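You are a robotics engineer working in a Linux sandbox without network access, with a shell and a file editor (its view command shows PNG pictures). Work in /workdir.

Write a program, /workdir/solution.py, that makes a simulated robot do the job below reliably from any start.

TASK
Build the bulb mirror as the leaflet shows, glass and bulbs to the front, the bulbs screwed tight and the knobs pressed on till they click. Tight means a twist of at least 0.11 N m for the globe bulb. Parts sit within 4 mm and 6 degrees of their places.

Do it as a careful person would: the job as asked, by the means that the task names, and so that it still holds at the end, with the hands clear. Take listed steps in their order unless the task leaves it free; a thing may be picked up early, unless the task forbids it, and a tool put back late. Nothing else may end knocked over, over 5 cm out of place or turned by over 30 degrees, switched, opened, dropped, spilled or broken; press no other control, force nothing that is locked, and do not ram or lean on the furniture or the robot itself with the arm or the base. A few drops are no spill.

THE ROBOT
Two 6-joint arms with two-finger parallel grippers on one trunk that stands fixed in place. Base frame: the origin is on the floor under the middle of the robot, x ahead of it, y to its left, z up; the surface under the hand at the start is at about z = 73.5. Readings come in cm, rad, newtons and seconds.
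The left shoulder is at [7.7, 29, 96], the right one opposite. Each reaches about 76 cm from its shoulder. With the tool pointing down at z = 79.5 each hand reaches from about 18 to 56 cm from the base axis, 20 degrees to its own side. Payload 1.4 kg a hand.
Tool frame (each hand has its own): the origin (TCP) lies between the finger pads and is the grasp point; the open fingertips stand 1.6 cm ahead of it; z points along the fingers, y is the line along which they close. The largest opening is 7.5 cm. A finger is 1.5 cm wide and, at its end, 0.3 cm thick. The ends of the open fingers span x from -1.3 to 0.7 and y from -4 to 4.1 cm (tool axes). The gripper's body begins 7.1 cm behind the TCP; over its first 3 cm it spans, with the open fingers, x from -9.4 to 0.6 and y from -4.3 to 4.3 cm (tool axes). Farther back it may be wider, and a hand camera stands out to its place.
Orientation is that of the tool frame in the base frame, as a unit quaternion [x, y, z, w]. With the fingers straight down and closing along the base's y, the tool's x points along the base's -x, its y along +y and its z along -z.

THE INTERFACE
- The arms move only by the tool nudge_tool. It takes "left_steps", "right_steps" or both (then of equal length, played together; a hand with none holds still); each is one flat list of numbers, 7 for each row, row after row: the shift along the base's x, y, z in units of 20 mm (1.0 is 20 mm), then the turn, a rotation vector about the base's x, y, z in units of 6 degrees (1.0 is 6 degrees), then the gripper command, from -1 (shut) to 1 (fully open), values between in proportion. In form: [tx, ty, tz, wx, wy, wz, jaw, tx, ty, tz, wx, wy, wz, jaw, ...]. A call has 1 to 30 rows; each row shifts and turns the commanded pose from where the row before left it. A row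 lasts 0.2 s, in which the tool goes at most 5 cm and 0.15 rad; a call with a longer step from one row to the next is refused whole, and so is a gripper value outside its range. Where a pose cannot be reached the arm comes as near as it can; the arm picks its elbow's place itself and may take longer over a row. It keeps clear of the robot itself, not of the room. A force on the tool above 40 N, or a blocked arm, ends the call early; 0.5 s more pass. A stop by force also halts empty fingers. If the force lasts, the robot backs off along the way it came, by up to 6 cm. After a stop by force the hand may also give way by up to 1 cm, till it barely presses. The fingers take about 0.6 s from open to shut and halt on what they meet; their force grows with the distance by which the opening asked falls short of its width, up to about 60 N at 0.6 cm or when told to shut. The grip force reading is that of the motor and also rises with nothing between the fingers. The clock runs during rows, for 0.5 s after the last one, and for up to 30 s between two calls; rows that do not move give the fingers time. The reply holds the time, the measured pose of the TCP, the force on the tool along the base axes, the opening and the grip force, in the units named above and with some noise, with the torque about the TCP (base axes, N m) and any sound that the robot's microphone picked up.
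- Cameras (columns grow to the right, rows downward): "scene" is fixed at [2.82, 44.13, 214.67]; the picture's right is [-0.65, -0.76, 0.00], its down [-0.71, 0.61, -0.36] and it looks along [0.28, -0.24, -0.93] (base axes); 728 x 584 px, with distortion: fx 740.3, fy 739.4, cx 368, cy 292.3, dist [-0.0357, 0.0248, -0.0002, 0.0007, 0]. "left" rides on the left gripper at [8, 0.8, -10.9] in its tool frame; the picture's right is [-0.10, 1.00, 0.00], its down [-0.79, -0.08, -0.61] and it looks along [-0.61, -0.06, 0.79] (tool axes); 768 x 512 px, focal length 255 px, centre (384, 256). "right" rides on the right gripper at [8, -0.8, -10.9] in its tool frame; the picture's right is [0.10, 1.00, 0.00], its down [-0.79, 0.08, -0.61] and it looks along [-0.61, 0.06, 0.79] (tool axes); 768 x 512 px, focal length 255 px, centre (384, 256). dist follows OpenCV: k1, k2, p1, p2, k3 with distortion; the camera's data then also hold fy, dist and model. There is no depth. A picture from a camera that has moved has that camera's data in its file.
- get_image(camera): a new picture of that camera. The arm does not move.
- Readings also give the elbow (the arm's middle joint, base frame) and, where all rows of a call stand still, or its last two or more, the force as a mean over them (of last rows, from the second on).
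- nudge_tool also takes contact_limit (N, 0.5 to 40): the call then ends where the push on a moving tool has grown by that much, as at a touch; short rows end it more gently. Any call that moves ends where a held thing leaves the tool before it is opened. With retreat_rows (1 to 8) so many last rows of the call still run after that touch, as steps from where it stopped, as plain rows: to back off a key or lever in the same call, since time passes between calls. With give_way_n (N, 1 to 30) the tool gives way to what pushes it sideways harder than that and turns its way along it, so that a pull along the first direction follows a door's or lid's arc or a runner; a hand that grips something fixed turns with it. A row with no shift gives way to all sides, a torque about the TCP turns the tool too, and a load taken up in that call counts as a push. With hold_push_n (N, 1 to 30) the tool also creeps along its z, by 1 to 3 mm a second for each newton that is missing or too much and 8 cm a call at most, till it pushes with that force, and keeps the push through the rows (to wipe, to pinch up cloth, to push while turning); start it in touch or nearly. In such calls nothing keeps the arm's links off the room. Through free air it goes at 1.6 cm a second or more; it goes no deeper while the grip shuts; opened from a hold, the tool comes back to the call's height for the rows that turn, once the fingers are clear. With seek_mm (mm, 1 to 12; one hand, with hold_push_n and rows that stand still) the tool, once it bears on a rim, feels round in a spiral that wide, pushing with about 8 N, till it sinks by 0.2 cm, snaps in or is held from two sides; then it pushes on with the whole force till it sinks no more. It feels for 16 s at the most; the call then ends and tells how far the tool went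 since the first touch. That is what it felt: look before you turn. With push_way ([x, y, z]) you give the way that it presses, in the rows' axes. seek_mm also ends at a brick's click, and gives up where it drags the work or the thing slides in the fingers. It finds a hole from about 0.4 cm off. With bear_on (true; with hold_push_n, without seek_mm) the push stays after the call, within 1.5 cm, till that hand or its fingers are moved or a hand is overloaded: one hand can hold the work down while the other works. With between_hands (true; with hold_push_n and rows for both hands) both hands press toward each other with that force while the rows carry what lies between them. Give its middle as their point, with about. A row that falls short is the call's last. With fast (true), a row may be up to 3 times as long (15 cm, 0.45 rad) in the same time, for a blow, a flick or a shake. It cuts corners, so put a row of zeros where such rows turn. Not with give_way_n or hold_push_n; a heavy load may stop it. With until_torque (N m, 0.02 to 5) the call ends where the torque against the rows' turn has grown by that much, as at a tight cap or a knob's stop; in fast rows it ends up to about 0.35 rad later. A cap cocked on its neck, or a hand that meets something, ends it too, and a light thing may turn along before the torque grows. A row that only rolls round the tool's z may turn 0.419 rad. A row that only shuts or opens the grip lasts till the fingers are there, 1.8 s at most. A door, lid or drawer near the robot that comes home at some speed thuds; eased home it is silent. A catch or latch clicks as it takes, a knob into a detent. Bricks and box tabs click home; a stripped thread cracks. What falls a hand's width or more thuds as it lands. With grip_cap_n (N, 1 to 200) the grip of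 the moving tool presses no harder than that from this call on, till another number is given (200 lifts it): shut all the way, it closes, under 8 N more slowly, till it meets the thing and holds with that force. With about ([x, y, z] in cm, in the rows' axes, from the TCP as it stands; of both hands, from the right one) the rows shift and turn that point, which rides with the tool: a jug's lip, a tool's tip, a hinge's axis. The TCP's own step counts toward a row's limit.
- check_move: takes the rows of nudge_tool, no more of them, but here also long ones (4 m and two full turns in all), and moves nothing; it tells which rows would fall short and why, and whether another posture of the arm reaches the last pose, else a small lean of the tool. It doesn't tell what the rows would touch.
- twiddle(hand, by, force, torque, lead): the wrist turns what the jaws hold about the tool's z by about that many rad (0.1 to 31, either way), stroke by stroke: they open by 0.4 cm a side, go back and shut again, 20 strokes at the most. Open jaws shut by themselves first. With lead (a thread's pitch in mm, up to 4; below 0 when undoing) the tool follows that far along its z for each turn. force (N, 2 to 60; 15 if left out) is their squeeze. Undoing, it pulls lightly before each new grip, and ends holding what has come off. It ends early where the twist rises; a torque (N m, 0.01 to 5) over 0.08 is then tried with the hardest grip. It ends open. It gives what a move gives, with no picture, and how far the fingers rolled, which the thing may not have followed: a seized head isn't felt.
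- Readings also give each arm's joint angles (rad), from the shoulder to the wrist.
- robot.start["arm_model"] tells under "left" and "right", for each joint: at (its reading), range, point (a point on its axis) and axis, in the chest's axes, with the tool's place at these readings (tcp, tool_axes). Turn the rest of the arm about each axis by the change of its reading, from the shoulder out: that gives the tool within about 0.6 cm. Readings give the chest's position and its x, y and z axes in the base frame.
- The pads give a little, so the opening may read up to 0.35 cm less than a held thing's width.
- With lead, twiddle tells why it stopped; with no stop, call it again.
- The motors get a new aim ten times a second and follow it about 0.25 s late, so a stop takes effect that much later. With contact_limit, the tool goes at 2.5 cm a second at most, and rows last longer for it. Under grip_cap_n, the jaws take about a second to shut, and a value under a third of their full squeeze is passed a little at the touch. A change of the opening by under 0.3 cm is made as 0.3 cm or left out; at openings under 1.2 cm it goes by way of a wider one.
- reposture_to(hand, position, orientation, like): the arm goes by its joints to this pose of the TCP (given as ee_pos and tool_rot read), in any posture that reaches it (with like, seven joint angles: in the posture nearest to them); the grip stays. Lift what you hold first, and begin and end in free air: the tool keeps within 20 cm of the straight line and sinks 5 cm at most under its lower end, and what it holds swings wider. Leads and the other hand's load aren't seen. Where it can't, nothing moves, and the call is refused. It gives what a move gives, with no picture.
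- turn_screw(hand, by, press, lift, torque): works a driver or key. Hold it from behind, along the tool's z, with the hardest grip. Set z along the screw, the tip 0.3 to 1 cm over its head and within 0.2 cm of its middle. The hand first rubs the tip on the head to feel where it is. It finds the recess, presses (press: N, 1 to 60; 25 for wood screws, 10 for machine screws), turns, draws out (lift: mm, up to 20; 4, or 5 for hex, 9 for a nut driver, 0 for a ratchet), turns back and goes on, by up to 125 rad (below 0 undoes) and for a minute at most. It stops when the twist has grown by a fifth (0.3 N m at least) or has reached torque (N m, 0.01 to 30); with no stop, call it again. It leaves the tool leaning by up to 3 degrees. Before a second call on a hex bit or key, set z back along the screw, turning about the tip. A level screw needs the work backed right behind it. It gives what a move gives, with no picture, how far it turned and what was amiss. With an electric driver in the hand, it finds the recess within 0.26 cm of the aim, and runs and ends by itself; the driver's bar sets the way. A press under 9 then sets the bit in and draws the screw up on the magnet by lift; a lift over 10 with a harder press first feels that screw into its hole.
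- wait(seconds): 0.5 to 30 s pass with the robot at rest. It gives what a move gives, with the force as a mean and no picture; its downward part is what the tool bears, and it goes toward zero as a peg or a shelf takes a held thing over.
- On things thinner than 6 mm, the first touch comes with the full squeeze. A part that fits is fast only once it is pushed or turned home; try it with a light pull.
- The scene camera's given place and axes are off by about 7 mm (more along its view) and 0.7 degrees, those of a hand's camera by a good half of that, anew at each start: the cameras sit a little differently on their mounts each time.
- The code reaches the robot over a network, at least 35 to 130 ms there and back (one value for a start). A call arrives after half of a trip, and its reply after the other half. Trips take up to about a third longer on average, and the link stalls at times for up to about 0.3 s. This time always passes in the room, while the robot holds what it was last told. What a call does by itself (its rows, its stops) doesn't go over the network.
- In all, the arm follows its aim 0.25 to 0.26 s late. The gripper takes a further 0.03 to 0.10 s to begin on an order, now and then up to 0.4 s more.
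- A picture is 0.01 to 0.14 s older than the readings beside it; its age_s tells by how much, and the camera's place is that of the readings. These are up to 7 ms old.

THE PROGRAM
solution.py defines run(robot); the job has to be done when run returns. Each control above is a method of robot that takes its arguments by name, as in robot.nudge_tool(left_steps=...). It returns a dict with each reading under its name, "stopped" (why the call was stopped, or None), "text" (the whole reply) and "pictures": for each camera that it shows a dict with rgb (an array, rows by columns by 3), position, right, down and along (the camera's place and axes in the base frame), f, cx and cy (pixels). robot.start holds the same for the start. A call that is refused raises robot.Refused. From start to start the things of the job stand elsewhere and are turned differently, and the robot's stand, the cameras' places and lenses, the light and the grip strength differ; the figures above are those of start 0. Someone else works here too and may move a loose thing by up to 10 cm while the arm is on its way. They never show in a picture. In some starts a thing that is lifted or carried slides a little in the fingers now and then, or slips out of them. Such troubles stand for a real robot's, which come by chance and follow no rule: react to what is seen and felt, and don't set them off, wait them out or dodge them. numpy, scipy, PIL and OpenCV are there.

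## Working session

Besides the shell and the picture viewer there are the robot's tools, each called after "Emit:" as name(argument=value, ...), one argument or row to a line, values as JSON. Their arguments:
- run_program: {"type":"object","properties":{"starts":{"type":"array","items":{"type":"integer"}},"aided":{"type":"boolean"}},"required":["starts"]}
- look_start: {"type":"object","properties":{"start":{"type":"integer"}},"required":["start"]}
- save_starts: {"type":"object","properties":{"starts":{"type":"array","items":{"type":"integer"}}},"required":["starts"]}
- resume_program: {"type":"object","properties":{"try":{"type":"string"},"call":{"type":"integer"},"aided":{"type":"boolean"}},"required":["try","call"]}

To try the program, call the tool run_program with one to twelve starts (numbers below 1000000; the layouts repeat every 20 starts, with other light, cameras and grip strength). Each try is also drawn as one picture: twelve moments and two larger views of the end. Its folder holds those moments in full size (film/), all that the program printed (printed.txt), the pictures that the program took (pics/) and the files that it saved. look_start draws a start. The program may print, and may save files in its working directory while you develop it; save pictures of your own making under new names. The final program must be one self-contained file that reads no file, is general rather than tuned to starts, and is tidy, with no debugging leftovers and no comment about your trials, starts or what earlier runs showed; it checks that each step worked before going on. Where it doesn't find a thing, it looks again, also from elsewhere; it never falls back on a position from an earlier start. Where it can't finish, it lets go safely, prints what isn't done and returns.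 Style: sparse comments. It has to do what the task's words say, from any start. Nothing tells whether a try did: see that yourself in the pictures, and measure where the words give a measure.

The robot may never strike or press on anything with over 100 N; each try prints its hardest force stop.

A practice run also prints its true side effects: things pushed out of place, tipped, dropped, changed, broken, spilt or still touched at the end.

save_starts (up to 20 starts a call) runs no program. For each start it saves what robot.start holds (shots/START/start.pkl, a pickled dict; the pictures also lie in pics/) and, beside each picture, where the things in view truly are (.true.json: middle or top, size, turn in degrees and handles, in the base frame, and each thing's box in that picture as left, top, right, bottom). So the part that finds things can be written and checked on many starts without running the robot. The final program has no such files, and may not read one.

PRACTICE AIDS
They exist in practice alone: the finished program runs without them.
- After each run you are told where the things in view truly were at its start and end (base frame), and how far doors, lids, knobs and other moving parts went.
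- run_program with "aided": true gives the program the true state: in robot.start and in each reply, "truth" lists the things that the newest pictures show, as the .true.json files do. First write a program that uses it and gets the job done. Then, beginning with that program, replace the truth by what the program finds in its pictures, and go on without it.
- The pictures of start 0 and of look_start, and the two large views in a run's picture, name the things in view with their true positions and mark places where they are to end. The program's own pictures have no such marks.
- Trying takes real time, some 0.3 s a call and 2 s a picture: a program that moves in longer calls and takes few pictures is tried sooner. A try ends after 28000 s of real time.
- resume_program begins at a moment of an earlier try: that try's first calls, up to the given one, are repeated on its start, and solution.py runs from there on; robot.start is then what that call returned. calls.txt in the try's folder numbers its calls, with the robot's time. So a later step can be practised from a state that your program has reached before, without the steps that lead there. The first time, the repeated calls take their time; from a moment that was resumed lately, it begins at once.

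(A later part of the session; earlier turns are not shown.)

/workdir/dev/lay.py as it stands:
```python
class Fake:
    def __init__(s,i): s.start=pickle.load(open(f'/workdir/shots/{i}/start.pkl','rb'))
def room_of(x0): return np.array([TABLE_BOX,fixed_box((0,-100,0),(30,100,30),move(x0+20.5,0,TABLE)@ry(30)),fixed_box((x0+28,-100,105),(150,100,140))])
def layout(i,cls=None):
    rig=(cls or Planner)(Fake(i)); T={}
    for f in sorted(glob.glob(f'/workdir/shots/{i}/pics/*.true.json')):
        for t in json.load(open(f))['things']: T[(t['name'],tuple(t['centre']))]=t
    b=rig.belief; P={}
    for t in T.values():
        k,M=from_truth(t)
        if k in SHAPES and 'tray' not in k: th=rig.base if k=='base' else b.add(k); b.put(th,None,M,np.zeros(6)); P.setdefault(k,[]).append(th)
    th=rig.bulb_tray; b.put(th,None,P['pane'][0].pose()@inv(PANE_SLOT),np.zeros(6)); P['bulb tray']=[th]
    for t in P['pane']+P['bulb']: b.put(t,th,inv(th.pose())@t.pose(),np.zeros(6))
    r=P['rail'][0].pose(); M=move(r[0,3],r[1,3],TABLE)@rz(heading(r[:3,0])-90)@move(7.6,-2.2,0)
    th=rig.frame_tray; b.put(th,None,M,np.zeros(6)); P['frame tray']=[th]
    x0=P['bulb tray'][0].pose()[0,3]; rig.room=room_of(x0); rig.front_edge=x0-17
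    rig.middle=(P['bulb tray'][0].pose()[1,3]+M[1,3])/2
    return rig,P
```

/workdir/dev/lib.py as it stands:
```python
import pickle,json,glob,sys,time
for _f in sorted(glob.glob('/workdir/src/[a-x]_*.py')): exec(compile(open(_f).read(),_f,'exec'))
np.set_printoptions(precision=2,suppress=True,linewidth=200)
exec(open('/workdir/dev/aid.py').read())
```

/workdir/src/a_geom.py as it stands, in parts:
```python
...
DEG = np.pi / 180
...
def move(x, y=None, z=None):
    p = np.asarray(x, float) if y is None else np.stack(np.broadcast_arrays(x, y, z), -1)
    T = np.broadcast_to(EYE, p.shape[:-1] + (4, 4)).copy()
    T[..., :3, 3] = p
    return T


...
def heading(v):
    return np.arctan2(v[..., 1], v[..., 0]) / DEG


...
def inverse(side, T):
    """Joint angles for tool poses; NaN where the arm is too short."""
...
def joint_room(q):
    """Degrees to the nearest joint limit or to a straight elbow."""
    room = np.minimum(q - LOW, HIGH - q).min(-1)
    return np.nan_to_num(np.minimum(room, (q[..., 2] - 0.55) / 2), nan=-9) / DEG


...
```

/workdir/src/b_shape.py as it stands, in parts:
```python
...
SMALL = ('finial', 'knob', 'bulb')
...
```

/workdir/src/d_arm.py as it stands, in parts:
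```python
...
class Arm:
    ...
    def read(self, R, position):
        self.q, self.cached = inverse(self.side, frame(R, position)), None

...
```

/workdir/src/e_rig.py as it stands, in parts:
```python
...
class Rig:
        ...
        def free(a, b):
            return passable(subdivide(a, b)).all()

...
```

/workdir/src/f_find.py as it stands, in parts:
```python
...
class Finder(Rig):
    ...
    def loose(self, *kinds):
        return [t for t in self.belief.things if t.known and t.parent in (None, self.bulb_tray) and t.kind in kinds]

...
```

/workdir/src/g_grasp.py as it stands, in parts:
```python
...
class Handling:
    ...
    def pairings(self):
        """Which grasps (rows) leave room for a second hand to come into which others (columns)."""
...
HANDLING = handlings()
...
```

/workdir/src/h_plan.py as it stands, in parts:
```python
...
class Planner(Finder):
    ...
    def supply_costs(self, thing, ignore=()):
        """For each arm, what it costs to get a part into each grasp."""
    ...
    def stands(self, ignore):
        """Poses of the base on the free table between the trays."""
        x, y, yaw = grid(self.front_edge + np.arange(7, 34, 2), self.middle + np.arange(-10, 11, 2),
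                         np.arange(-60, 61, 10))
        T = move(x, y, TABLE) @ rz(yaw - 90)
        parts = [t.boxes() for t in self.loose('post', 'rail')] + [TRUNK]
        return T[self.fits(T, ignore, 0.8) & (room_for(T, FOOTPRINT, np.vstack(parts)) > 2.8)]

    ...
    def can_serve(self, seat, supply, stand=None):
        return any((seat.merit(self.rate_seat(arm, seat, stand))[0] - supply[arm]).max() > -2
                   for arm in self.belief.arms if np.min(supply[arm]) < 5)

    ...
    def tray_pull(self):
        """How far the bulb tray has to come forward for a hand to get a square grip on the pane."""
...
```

```bash
cd /workdir; cat > /tmp/t.py <<'E'
exec(open('/workdir/dev/lib.py').read()); exec(open('/workdir/dev/lay.py').read())
how=HANDLING['pane']; G=how.grasps
desc=lambda g:'(%.1f,%.0f,%d)'%(g[0,3],np.arctan2(-g[0,2],-g[2,2])/DEG,np.sign(g[1,1]))
print(len(G),how.pairings().sum())
for i in map(int,sys.argv[1:]):
    s,P=layout(i); pane=P['pane'][0]; pull=s.tray_pull(); s.bulb_tray.local=s.bulb_tray.local@move(0,-pull,0)
    sup=s.supply_costs(pane); seat=s.seats[2]
    print(i,'mid',s.middle,'edge',s.front_edge,'free',seat.free.sum(),{a.name:((c==0).sum(),(c<5).sum()) for a,c in sup.items()})
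    T=s.stands(s.loose(*SMALL)); print(len(T),'stands x',T[:,0,3].min(),T[:,0,3].max())
    for arm in s.belief.arms:
        q=inverse(arm.side,T[:,None,None]@seat.poses[seat.free]); r=joint_room(q).min(-1)
        ok=r>5; gs=G[seat.free[0]]; su=sup[arm][seat.free[0]]
        print(arm.name,'stands',ok.any(1).sum(),'with supply',(ok&(su<5)).any(1).sum(),' '.join(desc(g)+':%d%s'%(n,'*' if c<5 else '') for g,n,c in zip(gs,ok.sum(0),su) if n>8))
        k=np.flatnonzero((ok&(su<5)).any(1)); print('  ',' '.join('(%.0f,%.0f|%.0f)%d'%(*T[j,:2,3],heading(T[j,:3,1]),s.can_serve(seat,sup,T[j])) for j in k[::len(k)//12+1]))
E
python /tmp/t.py 2 5 6
```

```text
162 4564
2 mid 8.04763821606538 edge 23.299999999999997 free 52 {'left': (np.int64(1), np.int64(44)), 'right': (np.int64(44), np.int64(89))}
347 stands x 30.299999999999997 52.3
left stands 138 with supply 0 (-5.0,-30,1):95 (-2.5,-40,1):133 (-2.5,-30,1):87 (0.0,-40,1):133 (0.0,-30,1):77
   
right stands 76 with supply 76 (0.0,40,-1):44* (2.5,40,-1):76* (5.0,30,-1):24*
   (30,6|-10)1 (32,6|-20)1 (32,10|-10)1 (34,8|-10)1 (36,6|-20)1 (36,10|-40)1 (38,6|-60)1 (38,8|-40)1 (40,4|-60)1 (40,8|-50)1 (42,6|-40)1
5 mid -2.8996486629856193 edge 19.1017515057015 free 52 {'left': (np.int64(0), np.int64(65)), 'right': (np.int64(91), np.int64(91))}
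168 stands x 26.1017515057015 48.1017515057015
left stands 79 with supply 0 (-5.0,-30,1):57 (-2.5,-40,1):79 (-2.5,-30,1):41 (0.0,-40,1):71 (0.0,-30,1):19
   
right stands 83 with supply 0 (0.0,30,-1):50 (0.0,40,-1):82 (2.5,30,-1):58 (2.5,40,-1):81 (5.0,30,-1):58
   
6 mid -2.23966853572621 edge 33.3 free 52 {'left': (np.int64(0), np.int64(43)), 'right': (np.int64(26), np.int64(26))}
340 stands x 40.3 62.3
left stands 14 with supply 0 (-2.5,-40,1):14
   
right stands 37 with supply 0 (0.0,40,-1):12 (2.5,40,-1):37
   
```

```bash
cd /workdir; wc -l src/*.py dev/*.py; cat src/h_plan.py
```

```text
   182 src/a_geom.py
   224 src/b_shape.py
   297 src/c_see.py
    98 src/d_arm.py
   277 src/e_rig.py
   150 src/f_find.py
   189 src/g_grasp.py
   233 src/h_plan.py
   275 src/i_hands.py
   208 src/j_fit.py
   258 src/k_build.py
    21 dev/aid.py
    55 dev/ba.py
    59 dev/ba2.py
    91 dev/base0.py
     9 dev/cl.py
    27 dev/common.py
     9 dev/crops.py
    66 dev/dbg.py
    30 dev/det0.py
    18 dev/det1.py
    13 dev/e1.py
    35 dev/e2.py
    28 dev/e3.py
     4 dev/ed.py
    64 dev/fing.py
    42 dev/kfit.py
    39 dev/kfit2.py
    20 dev/kin.py
    18 dev/lay.py
     4 dev/lib.py
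    30 dev/mock.py
    14 dev/mont.py
    13 dev/ortho.py
    16 dev/ov.py
    26 dev/ov0.py
    26 dev/plan0.py
    10 dev/plot.py
    81 dev/shape0.py
    27 dev/t.py
    30 dev/vis0.py
    22 dev/x1.py
    15 dev/x2.py
    19 dev/x3.py
    12 dev/x4.py
    21 dev/x5.py
     5 dev/x6.py
    17 dev/x7.py
    14 dev/x8.py
     5 dev/x9.py
  3446 total


# ---------------------------------------------------------------- planning

FOOTPRINT = np.c_[np.stack(grid(np.linspace(-13.5, 13.5, 15), np.linspace(-5, 5, 6), [1.6]), 1), np.full(90, 1.3)]


class Planner(Finder):
    """Chooses hands, grasps and where the mirror stands."""

    def __init__(self, robot):
        super().__init__(robot)
        self.seats, self.front_edge, self.middle = mirror_seats(), None, None

    def group(self, thing):
        return [t for t in self.belief.things if t.known and thing in (t, t.parent)]

    def mirror(self):
        return self.group(self.base)

    def free_arms(self):
        return [arm for arm in self.belief.arms if not self.held(arm)]

    def seat_pose(self, seat):
        """Where a seat truly is, given how the parts that carry it stand."""
        hosts = [host.thing.pose() @ inv(host.local) for host in seat.hosts] or [self.base.pose()]
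        if len(hosts) == 1:
            return hosts[0] @ seat.local
        keys = apply(seat.local, seat.how.keys + Z * seat.how.stroke)
        a, b = apply(hosts[1], keys[0]), apply(hosts[0], keys[1])
        return move((a + b) / 2) @ rz(heading(b - a)) @ move(-keys.mean(0)) @ seat.local

    def rate_seat(self, arm, seat, stand=None, grasp=None):
        """Ease of each twin and grasp at a seat, with the earlier seats filled."""
        stand = self.base.pose() if stand is None else stand
        before = self.seats[:self.seats.index(seat)]
        gone = self.loose(*{s.kind for s in before if not s.done} - {seat.kind}) + [seat.thing]
        mirror = np.vstack([self.base.boxes(EYE)] + [s.boxes() for s in before])
        boxes = np.vstack([self.obstacles(arm, gone + self.mirror(), other_arm=False), shifted(stand, mirror)])
        poses, wanted = (seat.poses, seat.free) if grasp is None else (seat.approach(grasp[None]), True)
        return comfort(self, arm, stand @ poses, boxes, seat.how.width + 0.8, wanted=wanted)

    def supply_costs(self, thing, ignore=()):
        """For each arm, what it costs to get a part into each grasp."""
        how, costs = HANDLING[thing.kind], {}
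        direct = {arm: rate_picks(self, arm, thing, ignore=ignore).max(0) > 0 for arm in self.belief.arms}
        for arm in self.belief.arms:
            if thing.kind in SMALL or thing.kind == 'rail':
                regrasp = 1.0 if direct[arm].any() and thing.kind != 'rail' else 20
            else:
                possible = how.pairings() & direct[self.other(arm)][:, None]
                regrasp = np.where(possible, 1 + 0.2 * how.costs[:, None], 20).min(0)
            costs[arm] = np.where(direct[arm], 0, regrasp)
        return costs

    def supplies(self, seats):
        """The supply costs for each of the coming seats, with the easiest parts used first."""
        costs, gone = [], []
        for kind, group in itertools.groupby(seats, lambda seat: seat.kind):
            parts, count = self.loose(kind), len(list(group))
            each = sorted((self.supply_costs(thing, gone) for thing in parts),
                          key=lambda cost: sum(c.mean() for c in cost.values()))
            costs += (each + [{arm: np.zeros(1) for arm in self.belief.arms}] * count)[:count]
            gone += parts
        return costs

    def stands(self, ignore):
        """Poses of the base on the free table between the trays."""
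        x, y, yaw = grid(self.front_edge + np.arange(7, 34, 2), self.middle + np.arange(-10, 11, 2),
                         np.arange(-60, 61, 10))
        T = move(x, y, TABLE) @ rz(yaw - 90)
        parts = [t.boxes() for t in self.loose('post', 'rail')] + [TRUNK]
        return T[self.fits(T, ignore, 0.8) & (room_for(T, FOOTPRINT, np.vstack(parts)) > 2.8)]

    def fits(self, T, ignore, berth, overhang=1):
        boxes = np.vstack([self.obstacles(None, self.mirror() + ignore, other_arm=False)[1:], TRUNK])
        on_table = placed(T, FOOTPRINT)[..., 0].min(-1) > self.front_edge - overhang
        return on_table & (room_for(T, FOOTPRINT, boxes) > berth)

    def choose_stand(self, seats):
        """The pose of the base that serves most of the coming seats, and the way there."""
        small = self.loose(*SMALL)
        T = self.stands(small)
        supply = dict(zip(seats, self.supplies(seats)))
        alive, score = np.ones(len(T), bool), np.zeros(len(T))
        served = np.zeros(len(T), int)
        for seat in seats:
            best = np.full(len(T), -9.0)
            for arm in self.belief.arms:
                if alive.any() and np.min(supply[seat][arm]) < 5:
                    ease = np.full((alive.sum(),) + seat.free.shape, -9.0)
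                    q = inverse(arm.side, (inv(arm.root) @ T[alive])[:, None, None] @ seat.poses[seat.free])
                    ease[:, seat.free] = ease_of(joint_room(q - arm.errors[0]).min(-1) - 2)
                    merit = seat.merit(ease.swapaxes(0, 1))[0] - supply[seat][arm]
                    best[alive] = np.maximum(best[alive], merit.max(1))
            alive &= (best > -2) & ((seat.kind != 'bulb') | (abs(heading(T[:, :3, 1])) < 36))
            score += alive * (best + 1)
            served += alive
        here = self.base.pose()
        score -= norm(T[:, :2, 3] - here[:2, 3]) / 30 + 0.7 * ~self.fits(T, [], 0.8)
        options = []
        for k in np.argsort(-score)[:40]:
            count = next((i for i, seat in enumerate(seats[:served[k]])
                          if not self.can_serve(seat, supply[seat], T[k])), served[k])
            way = self.drag_way(T[k], small) if count else None
            if way is not None:
                options.append((score[k] * count / served[k], k, way))
                if count == served[k] or len(options) > 5:
                    break
        if not options:
            raise NoPlan(f'there is no place for the mirror from which a {seats[0].kind} can be fitted')
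        return max(options, key=lambda option: option[0])[2]

    def can_serve(self, seat, supply, stand=None):
        return any((seat.merit(self.rate_seat(arm, seat, stand))[0] - supply[arm]).max() > -2
                   for arm in self.belief.arms if np.min(supply[arm]) < 5)

    def drag_way(self, goal, ignore):
        """Close poses along which the base can slide to a goal, or None."""
        start, rng = level(self.base.pose()), self.belief.rng
        yaw = wrap(heading(goal[:3, 0]) - heading(start[:3, 0]))
        best = None
        for attempt in range(60):
            centres = [start[:3, 3], goal[:3, 3]]
            shares = [0, 1]
            if attempt:
                via = np.r_[goal[0, 3] + rng.normal(0, 4), self.middle + rng.normal(0, 2), TABLE]
                centres[1:1], shares[1:1] = [via, via], [rng.random() * 0.3, 1 - rng.random() * 0.3]
            knots = np.c_[centres, np.array(shares) * yaw / 4]
            knots = np.vstack([knots[:1]] + [subdivide(a, b, 0.7)[1:] for a, b in zip(knots, knots[1:])])
            way = move(knots[:, :3]) @ rz(heading(start[:3, 0]) + knots[:, 3] * 4)
            if self.fits(way[2:], ignore, 0.1, 7).all():
                cost = len(way) + 30 * (not self.fits(way[2:], [], 0.1, 7).all()) \
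                    + 20 * (not self.fits(way[4:], ignore, 0.7, 7).all() if len(way) > 4 else 0)
                if best is None or cost < best[0]:
                    best = cost, way
                if cost == len(way) and not attempt:
                    break

    def choose_handle(self, thing, way):
        """Arm, tool pose on the base or tray, width and the number of poses of the way that this grip can serve."""
        handles, widths, costs = base_handles(self.seats[1].done) if thing is self.base else rim_handles()
        riders = np.vstack([t.boxes(EYE if t is thing else t.local) for t in self.group(thing)])
        if thing is not self.base:
            riders = np.delete(riders, 2, 0)
        elif not self.seats[1].done:
            riders = riders[1:]
        options = []
        for arm in self.free_arms():
            boxes = self.obstacles(arm, self.group(thing), other_arm=False)
            room = joint_room(arm.solve(way[:, None, None] @ stack(handles, handles @ move(0, 0, -4))))
            for k in np.flatnonzero(room[0].min(1) > 4):
                count = 0
                for i in sorted({*range(0, len(way), 3), len(way) - 1}):
                    T = way[i] @ handles[k] @ move(0, 0, [0, -4])
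                    near = np.vstack([boxes, shifted(way[i], riders)])
                    if room[i, k].min() < 4 or self.clearance(arm, arm.solve(T), near, widths[k] + 1.2).min() < 0.1:
                        break
                    count = i + 1
                ease = min(room[:max(count, 1), k].min(), 12) / 10
                options.append((count / len(way) * 8 + ease - costs[k], arm, handles[k], widths[k], count))
        best = max(options, key=lambda option: option[0], default=None)
        if best is None or best[-1] < min(4, len(way)):
            raise NoPlan(f'no hand can move the {thing.kind}')
        return best[1:]

    def tray_pull(self):
        """How far the bulb tray has to come forward for a hand to get a square grip on the pane."""
        tray, home = self.bulb_tray, self.bulb_tray.local
        for pull in (0, 3, 5, 6.5, 8, 9.5, 10.5):
            tray.local = home @ move(0, -pull, 0)
            count = max([(rate_picks(self, arm, pane) > 1.2).sum()
                         for pane in self.loose('pane') for arm in self.belief.arms], default=99)
            if count >= 12:
                break
        tray.local = home
        return pull

    def choose_part(self, seat):
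        """The part and the arm for a seat, with the merit of each grasp there; None where nothing serves."""
        merits = {arm: seat.merit(self.rate_seat(arm, seat))[0] for arm in self.belief.arms}
        options = []
        for thing in self.loose(seat.kind):
            for arm, costs in self.supply_costs(thing).items():
                options.append(((merits[arm] - costs).max(), thing, arm, merits[arm]))
        best = max(options, key=lambda option: option[0], default=[-9])
        return best[1:] if best[0] > -2 else None

    def plan_handover(self, thing, arm, merit, gives):
        """The giver's grasp, this hand's grasp and the pose in which a part changes hands."""
        how, giver, rng = HANDLING[thing.kind], self.other(arm), self.belief.rng
        boxes = np.vstack([self.obstacles(arm, [thing], other_arm=False), TRUNK])
        pairs = np.argwhere(how.pairings() & (gives > -6)[:, None] & (merit > -2))
        count = 2500
        for i, j in pairs[np.argsort(-gives[pairs[:, 0]] - merit[pairs[:, 1]])][:80]:
            tilt = 14 if thing.kind == 'pane' else 60
            T = move(rng.uniform((27, -20, 86), (52, 25, 104), (count, 3))) @ rz(rng.uniform(0, 360, count)) \
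                @ rx(rng.normal(0, tilt, count)) @ ry(rng.normal(0, tilt, count)) @ move(-centre_of(thing))
            q = [hand.solve(T[:, None] @ G @ move(0, 0, [0, -4])) for hand, G in zip((giver, arm), how.grasps[[i, j]])]
            room = np.minimum(joint_room(q[0]).min(1), joint_room(q[1]).min(1))
            order = np.argsort(-np.minimum(room, 14) - 40 * T[:, 2, 2] * (thing.kind == 'pane'))
            for k in order[room[order] > 6][:60]:
                if room_for(T[k], thing.shape.probes, boxes) > 2.5 \
                        and self.clearance(giver, q[0][k], boxes[:-2]).min() > 1.5 \
                        and self.clearance(arm, q[1][k], boxes[:-2]).min() > 1.5 \
                        and self.clearance(arm, q[1][k], giver.boxes(q[0][k, 0], 1), how.width + 2).min() > 0.4:
                    return i, j, T[k]
        raise NoPlan(f'the {thing.kind} cannot be passed from hand to hand')

    def plan_relay(self, thing, arm, carries, merit=None, avoid=()):
        """A grasp with which to move a small part, and a free spot from which a grasp of merit can take it."""
        how, rng, count = HANDLING[thing.kind], self.belief.rng, 600
        boxes = np.vstack([self.obstacles(arm, [thing], other_arm=False), TRUNK, *avoid])
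        spots = np.c_[self.front_edge + rng.uniform(3, 34, count), self.middle + arm.side * rng.uniform(-12, 46, count),
                      np.full(count, TABLE)]
        spots[:, 2] = self.floor_at(spots)
        free = room_for(move(spots), np.array([[0, 0, 1.5, 1.2]]), boxes[boxes[:, 11] + boxes[:, 14] > TABLE + 1])
        spots = spots[free > 2]
        options = []
        for spot in spots[np.argsort(norm(spots - thing.pose()[:3, 3]))][::max(1, len(spots) // 14)]:
            there = rate_picks(self, arm, thing, move(spot))
            carry = carries + there.max(0)
            score = carry.max() + (0 if merit is None else (there.max(0) + merit).max())
            options.append((score - 0.04 * len(options), carry.argmax(), move(spot) @ how.twins[there[:, carry.argmax()].argmax()]))
        best = max(options, key=lambda option: option[0], default=[-9])
        if best[0] < -2:
            raise NoPlan(f'there is no free spot for the {thing.kind}')
        return best[1:]


def centre_of(thing):
    return Z * {'post': 9, 'pane': 8, 'knob': 1, 'finial': 1.6}.get(thing.kind, 0)
```

```bash
cd /workdir; cat src/g_grasp.py; cat dev/plan0.py dev/lay.py
```

```text
# ---------------------------------------------------------------- grasps and seats

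class Handling:
    """How one kind of part is held, and how it slides down its z to get home."""

    def __init__(self, kind, grasps, costs, widths, firm, twins, stroke, keys):
        body = hand_spheres(0)
        clear = room_for(grasps, body[body[:, 3] > 1.5], Thing(kind).boxes()) > 0.2
        self.grasps, self.costs, self.twins, self.stroke = grasps[clear], costs[clear], twins, stroke
        self.widths, self.firm = (np.broadcast_to(values, len(grasps))[clear] for values in (widths, firm))
        self.keys, self.width, self.pairs = np.array(keys, float), np.max(widths), None

    def pairings(self):
        """Which grasps (rows) leave room for a second hand to come into which others (columns)."""
        if self.pairs is None:
            first, second = hand_spheres(self.width), hand_spheres(self.width + 2)
            count = len(self.grasps)
            centres, reach = placed(self.grasps, first).reshape(-1, 3), np.tile(first[:, 3], count)[:, None] + second[:, 3]
            self.pairs = np.zeros((count, count), bool)
            for j in np.flatnonzero(self.firm):
                gaps = [cdist(centres, spot) - reach for spot in placed(self.grasps[j] @ move(0, 0, [0, -3]), second)]
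                self.pairs[:, j] = np.min(gaps, 0).reshape(count, -1).min(1) > 0
        return self.pairs


def fingertip_depth(tilt):
    return 1.6 * np.cos(tilt * DEG) + 1.0 * abs(np.sin(tilt * DEG))


def handlings():
    spins, table = rz(np.arange(0, 360, 15)), {}
    z, side, tilt, flip = grid((8.5, 10.6, 13), (0, -90, 90), np.arange(-40, 51, 10), (0, 180))
    z, side, tilt, flip = (v[(side == 0) | (z == 10.6)] for v in (z, side, tilt, flip))
    table['post'] = Handling('post', move(0, 0, z) @ rz(90 + side) @ move(-0.5, 0, 0) @ ry(90 + tilt) @ rz(flip),
                             0.12 * abs(z - 10) + abs(tilt - 20) / 100, np.where(side, 3.0, 3.6), True, EYE[None],
                             POCKET_DEPTH, [(-1.8, 0, 0), (1.8, 0, 0)])
    x, tilt, flip = grid((0, -2, 2), np.arange(-40, 41, 10), (0, 180))
    table['rail'] = Handling('rail', move(x, -fingertip_depth(tilt) - 0.05, 0) @ rz(tilt) @ rx(-90) @ rz(flip),
                             0.15 * abs(x) + abs(tilt) / 60, 3.6, True, ry([0, 180]), STUD_TOP - POST_TOP,
                             [(-POCKET_X, 0, -1.8), (POCKET_X, 0, -1.8)])
    x, tilt, flip = grid(np.arange(-7.5, 8, 2.5), np.arange(-70, 71, 10), (0, 180))
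    table['pane'] = Handling('pane', move(x, 0, PANE_HEIGHT - 0.4) @ ry(180 + tilt) @ rz(flip),
                             0.1 * abs(x) + abs(tilt) / 150, 0.4, True, EYE[None], PANE_HEIGHT + 0.1,
                             [(-PANE_WIDTH / 2, 0, 0), (PANE_WIDTH / 2, 0, 0)])
    tilt = np.arange(-30, 31, 10)
    table['bulb'] = Handling('bulb', ry(180 + tilt), abs(tilt) / 25, 4.0, True, spins, THREAD, [(0, 0, -BULB_TIP)])
    high, tilt = grid((0, 1), np.arange(-60, 61, 10))
    tips = move(0, 0, 0.4 + 0.85 * high + fingertip_depth(tilt)) @ ry(180 + tilt)
    table['knob'] = Handling('knob', tips, abs(tilt) / 60 + high, 2.4, high == 0, spins, SHAFT_TOP - BASE_TOP, [(0, 0, 0)])
    table['finial'] = Handling('finial', tips, abs(tilt) / 100 + high, 2.1, True, spins, 1.3, [(0, 0, 0)])
    return table


def hand_spheres(gap):
    rows = arm_spheres(gap)
    rows = rows[rows[:, 0] == 6]
    return np.c_[rows[:, 1:4], rows[:, 4] + rows[:, 5]]


def stack(*poses):
    return np.stack(np.broadcast_arrays(*poses), -3)


def longest_run(ok):
    """Along the first axis, the length of the longest cyclic run of True and the index where it ends."""
    runs, run = [], np.zeros(ok.shape[1:], int)
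    for row in np.concatenate([ok, ok]):
        run = (run + 1) * row
        runs.append(np.minimum(run, len(ok)))
    return np.max(runs, 0), np.argmax(runs, 0) % len(ok)


THREAD, PITCH, TURNS = 1.3, 0.282, 2
HANDLING = handlings()
SPARE = {'post': 2.0, 'rail': 2.0, 'pane': 2.2, 'bulb': 1.6, 'knob': 1.0, 'finial': 1.0}
LIFT = 4


class Seat:
    """A place in the mirror, in the frame of its base; hosts are the seats of the parts that carry it."""

    def __init__(self, kind, local, hosts=()):
        self.kind, self.local, self.hosts, self.how = kind, local, hosts, HANDLING[kind]
        self.thing, self.done, self.poses, self.free = None, False, None, None

    def boxes(self):
        return Thing(self.kind).boxes(self.local)

    def approach(self, grasps):
        """Tool poses at, before and behind the seat, for each twin and grasp."""
        T = self.local @ self.how.twins[:, None] @ grasps
        heights = np.linspace(0, self.how.stroke + 1.8, 2 + int(self.how.stroke / 3))[1:]
        return stack(T, T @ move(0, 0, -3), *[move(self.local[:3, 2] * h) @ T for h in heights])

    def prepare(self, boxes):
        """Finds which twins and grasps keep the hand clear of the mirror."""
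        self.poses = self.approach(self.how.grasps)
        self.free = (room_for(self.poses, hand_spheres(self.how.width + 0.8), boxes).min(-1) > 0.1) & self.how.firm

    def merit(self, ease):
        """Merit of each grasp and its best twin, from the ease of each twin (first axis) and grasp."""
        if self.kind != 'bulb':
            return ease.max(0) - self.how.costs, ease.argmax(0)
        length, end = longest_run(ease > 0)
        return np.where(length > 4, 0.6 + np.minimum(length, 10) / 8, -9) - self.how.costs, end


def mirror_seats():
    """The leaflet's steps in their order."""
    foot = BASE_TOP - POCKET_DEPTH
    posts = [Seat('post', move(x, POCKET_Y, foot)) for x in (POCKET_X, -POCKET_X)]
    rail = Seat('rail', move(0, POCKET_Y, foot + POST_TOP + 1.8), posts)
    seats = posts + [Seat('pane', move(0, POCKET_Y + GROOVE_Y, BASE_TOP), posts), rail]
    seats += [Seat('finial', post.local @ move(0, 0, POST_TOP + 3.6), [post]) for post in posts]
    seats += [Seat('knob', move(x, SHAFT_Y, BASE_TOP)) for x in (-SHAFT_X, SHAFT_X)]
    sockets = [(post, T) for T in SOCKETS['post'] for post in posts[::-1]] + [(rail, T) for T in SOCKETS['rail']]
    seats += [Seat('bulb', host.local @ T @ move(0, 0, BULB_TIP - THREAD), [host]) for host, T in sockets]
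    boxes = [Thing('base').boxes(), fixed_box((-50, -50, -9), (50, 50, 0))]
    for seat in seats:
        seat.prepare(np.vstack(boxes))
        boxes.append(seat.boxes())
    return seats


def base_handles(with_posts):
    """Tool poses and widths for dragging the base: by a pocket's wall, or by a post once both are in."""
    if with_posts:
        x, way, tilt, flip = grid((-POCKET_X, POCKET_X), (0, 1), np.arange(0, 61, 10), (0, 180))
        yaw = np.where(way, 90 + 90 * np.sign(x), 90)
        back = np.where(way, 0.7, 1.5) * np.cos(tilt * DEG)
        T = move(x, POCKET_Y, 11.4) @ rz(yaw) @ move(-back, 0, 0) @ ry(90 + tilt) @ rz(flip)
        return T, np.where(way, 3.0, 3.6), tilt / 100 + 0.3 * (1 - way)
    x, way, tilt, flip = grid((-1, 1), (0, 1), (-20, -10, 0, 10, 20), (0, 180))
    T = move(np.where(way, 13.4 * x, POCKET_X * x), np.where(way, POCKET_Y, 4.85), BASE_TOP + 0.45) @ rz(90 * way)
    return T @ ry(180 + tilt) @ rz(flip) @ move(0.45, 0, 0), np.where(way, 2.2, 2.3), abs(tilt) / 40


def rim_handles():
    x, tilt, flip = grid((0, -1.5, 1.5, -3, 3, -5, 5, -7.5, 7.5), (-20, 0, 20), (0, 180))
    T = move(x, -15.8, TRAY_FLOOR + 0.35 + fingertip_depth(tilt)) @ ry(180 + tilt) @ rz(flip) @ move(0.3, 0, 0)
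    return T, np.full(len(T), 0.5), abs(x) / 5 + abs(tilt) / 40


def ease_of(room, free=0.6):
    return np.where((room > 3) & (free > 0.1), np.minimum(free, 0.6) + np.minimum(room, 12) / 10, -9)


def comfort(rig, arm, poses, boxes, gap, load=None, wanted=True):
    """How well the arm does at all of these poses (last axis); below 0 where it can't."""
    q = arm.solve(poses)
    room = np.where(wanted, joint_room(q).min(-1), -9)
    free = np.full(room.shape, -9.0)
    free[room > 3] = rig.clearance(arm, q[room > 3], boxes, gap, load).reshape(-1, q.shape[-2]).min(1)
    return ease_of(room, free)


def rate_picks(rig, arm, thing, pose=None, ignore=()):
    """Ease of each twin and grasp of a part where it lies."""
    how, pose = HANDLING[thing.kind], thing.pose() if pose is None else pose
    T = pose @ how.twins[:, None] @ how.grasps
    poses = stack(T, T @ move(0, 0, -2), T @ move(0, 0, -4), move(Z * LIFT) @ T)
    boxes = rig.obstacles(arm, [thing, *ignore], other_arm=False)
    if thing.kind != 'pane':
        boxes = np.vstack([boxes, thing.boxes(pose)])
    return comfort(rig, arm, poses, boxes, how.width + SPARE[thing.kind])


def vantages(rig, arm, points, boxes, blinds, near, count=4000):
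    """Free joint readings from which the arm's camera sees the points, with the share seen and the eye."""
    rng, middle = rig.belief.rng, points.mean(0)
    q = rng.uniform(LOW, HIGH, (count, 6))
    T = rz(heading(middle - arm.shoulder[:3, 3]) + rng.normal(0, 15, count)) @ ry(rng.uniform(-10, 115, count)) \
        @ turn(2, q[:, 4] - np.pi / 2) @ turn(0, q[:, 5]) @ FLANGE @ arm.mount
    pixel = np.c_[rng.uniform(130, 640, count), rng.uniform(70, 260, count)]
    pixel[:, 1] = np.where(abs(pixel[:, 0] - CENTRE[0]) < 190, 35 + pixel[:, 1] / 2, pixel[:, 1])
    sight = unit(np.c_[(pixel - CENTRE) / FOCAL, np.ones(count)])
    T[:, :3, 3] = middle - (T[:, :3, :3] @ sight[..., None])[..., 0] * rng.uniform(*near, (count, 1))
    q = arm.solve(T @ inv(arm.mount))
    keep = np.flatnonzero((joint_room(q) > 5) & (T[:, 2, 3] > TABLE + 6))[:900]
    thing = rig.held(arm)
    keep = keep[rig.clearance(arm, q[keep], boxes, load=thing and (thing, thing.local)) > 1.4][:250]
    mask, seen = hand_mask(arm.mount, arm.gap), []
    for camera in T[keep]:
        uv, depth = project(camera, points)
        seen.append(((depth > 0) & (sample(mask, uv) == 0)
                     & ~blocked(camera[:3, 3], points, blinds, np.full(len(blinds), -0.1))).mean())
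    return q[keep], np.array(seen), T[keep, :3, 3]
exec(open('/workdir/dev/lib.py').read()); exec(open('/workdir/dev/lay.py').read())
f=lambda T:'(%.0f,%.0f|%.0f)'%(*T[:2,3],heading(T[:3,1]))
for i in map(int,sys.argv[1:]):
    t0=time.time(); s,P=layout(i); out=[]; home=s.bulb_tray.local
    try:
        pull=s.tray_pull()
        if pull:
            for t in P['knob']: s.belief.put(t,s.bulb_tray,inv(home)@t.pose(),np.zeros(6))
            way=home@move(0,np.linspace(0,-pull,12),0); a,G,w,n=s.choose_handle(s.bulb_tray,way); out.append('PULL%g%s%d'%(pull,a.name[0],n)); s.bulb_tray.local=way[-1]
        for k,seat in enumerate(s.seats):
            how=seat.how
            if k==3: s.bulb_tray.local=home
            for att in range(2):
                c=s.choose_part(seat) if (k or att) else None
                if c: break
                way=s.choose_stand(s.seats[k:]); out.append('STAND'+f(way[-1])+('!' if not s.fits(way[2:],[],0.1,7).all() else ''))
                for _ in range(6):
                    if len(way)<2: break
                    a,G,w,n=s.choose_handle(s.base,way); out.append('d%s%d/%d'%(a.name[0],n,len(way))); s.base.local=way[n-1]; way=way[n-1:]
            thing,arm,merit=c; tag=seat.kind[:2]+arm.name[0].upper()+'%.1f'%merit.max(); ease=rate_picks(s,arm,thing).max(0)
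            if (merit+np.where(ease>0,ease/2,-20)).max()<(-2 if thing.kind=='rail' else max(merit.max()-.5,-2)):
                if thing.kind in SMALL: g,T=s.plan_relay(thing,arm,ease-how.costs,merit); tag+='+relay'
                else: a,b,T=s.plan_handover(thing,arm,merit,rate_picks(s,s.other(arm),thing).max(0)-how.costs); tag+='+hand'
            out.append(tag); s.belief.put(thing,s.base,seat.local,np.zeros(6)); seat.thing=thing; seat.done=True
    except Failed as e: out.append('FAIL '+str(e))
    print(i,'%.0fs'%(time.time()-t0),' '.join(out),flush=True)
class Fake:
    def __init__(s,i): s.start=pickle.load(open(f'/workdir/shots/{i}/start.pkl','rb'))
def room_of(x0): return np.array([TABLE_BOX,fixed_box((0,-100,0),(30,100,30),move(x0+20.5,0,TABLE)@ry(30)),fixed_box((x0+28,-100,105),(150,100,140))])
def layout(i,cls=None):
    rig=(cls or Planner)(Fake(i)); T={}
    for f in sorted(glob.glob(f'/workdir/shots/{i}/pics/*.true.json')):
        for t in json.load(open(f))['things']: T[(t['name'],tuple(t['centre']))]=t
    b=rig.belief; P={}
    for t in T.values():
        k,M=from_truth(t)
        if k in SHAPES and 'tray' not in k: th=rig.base if k=='base' else b.add(k); b.put(th,None,M,np.zeros(6)); P.setdefault(k,[]).append(th)
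    th=rig.bulb_tray; b.put(th,None,P['pane'][0].pose()@inv(PANE_SLOT),np.zeros(6)); P['bulb tray']=[th]
    for t in P['pane']+P['bulb']: b.put(t,th,inv(th.pose())@t.pose(),np.zeros(6))
    r=P['rail'][0].pose(); M=move(r[0,3],r[1,3],TABLE)@rz(heading(r[:3,0])-90)@move(7.6,-2.2,0)
    th=rig.frame_tray; b.put(th,None,M,np.zeros(6)); P['frame tray']=[th]
    x0=P['bulb tray'][0].pose()[0,3]; rig.room=room_of(x0); rig.front_edge=x0-17
    rig.middle=(P['bulb tray'][0].pose()[1,3]+M[1,3])/2
    return rig,P
```

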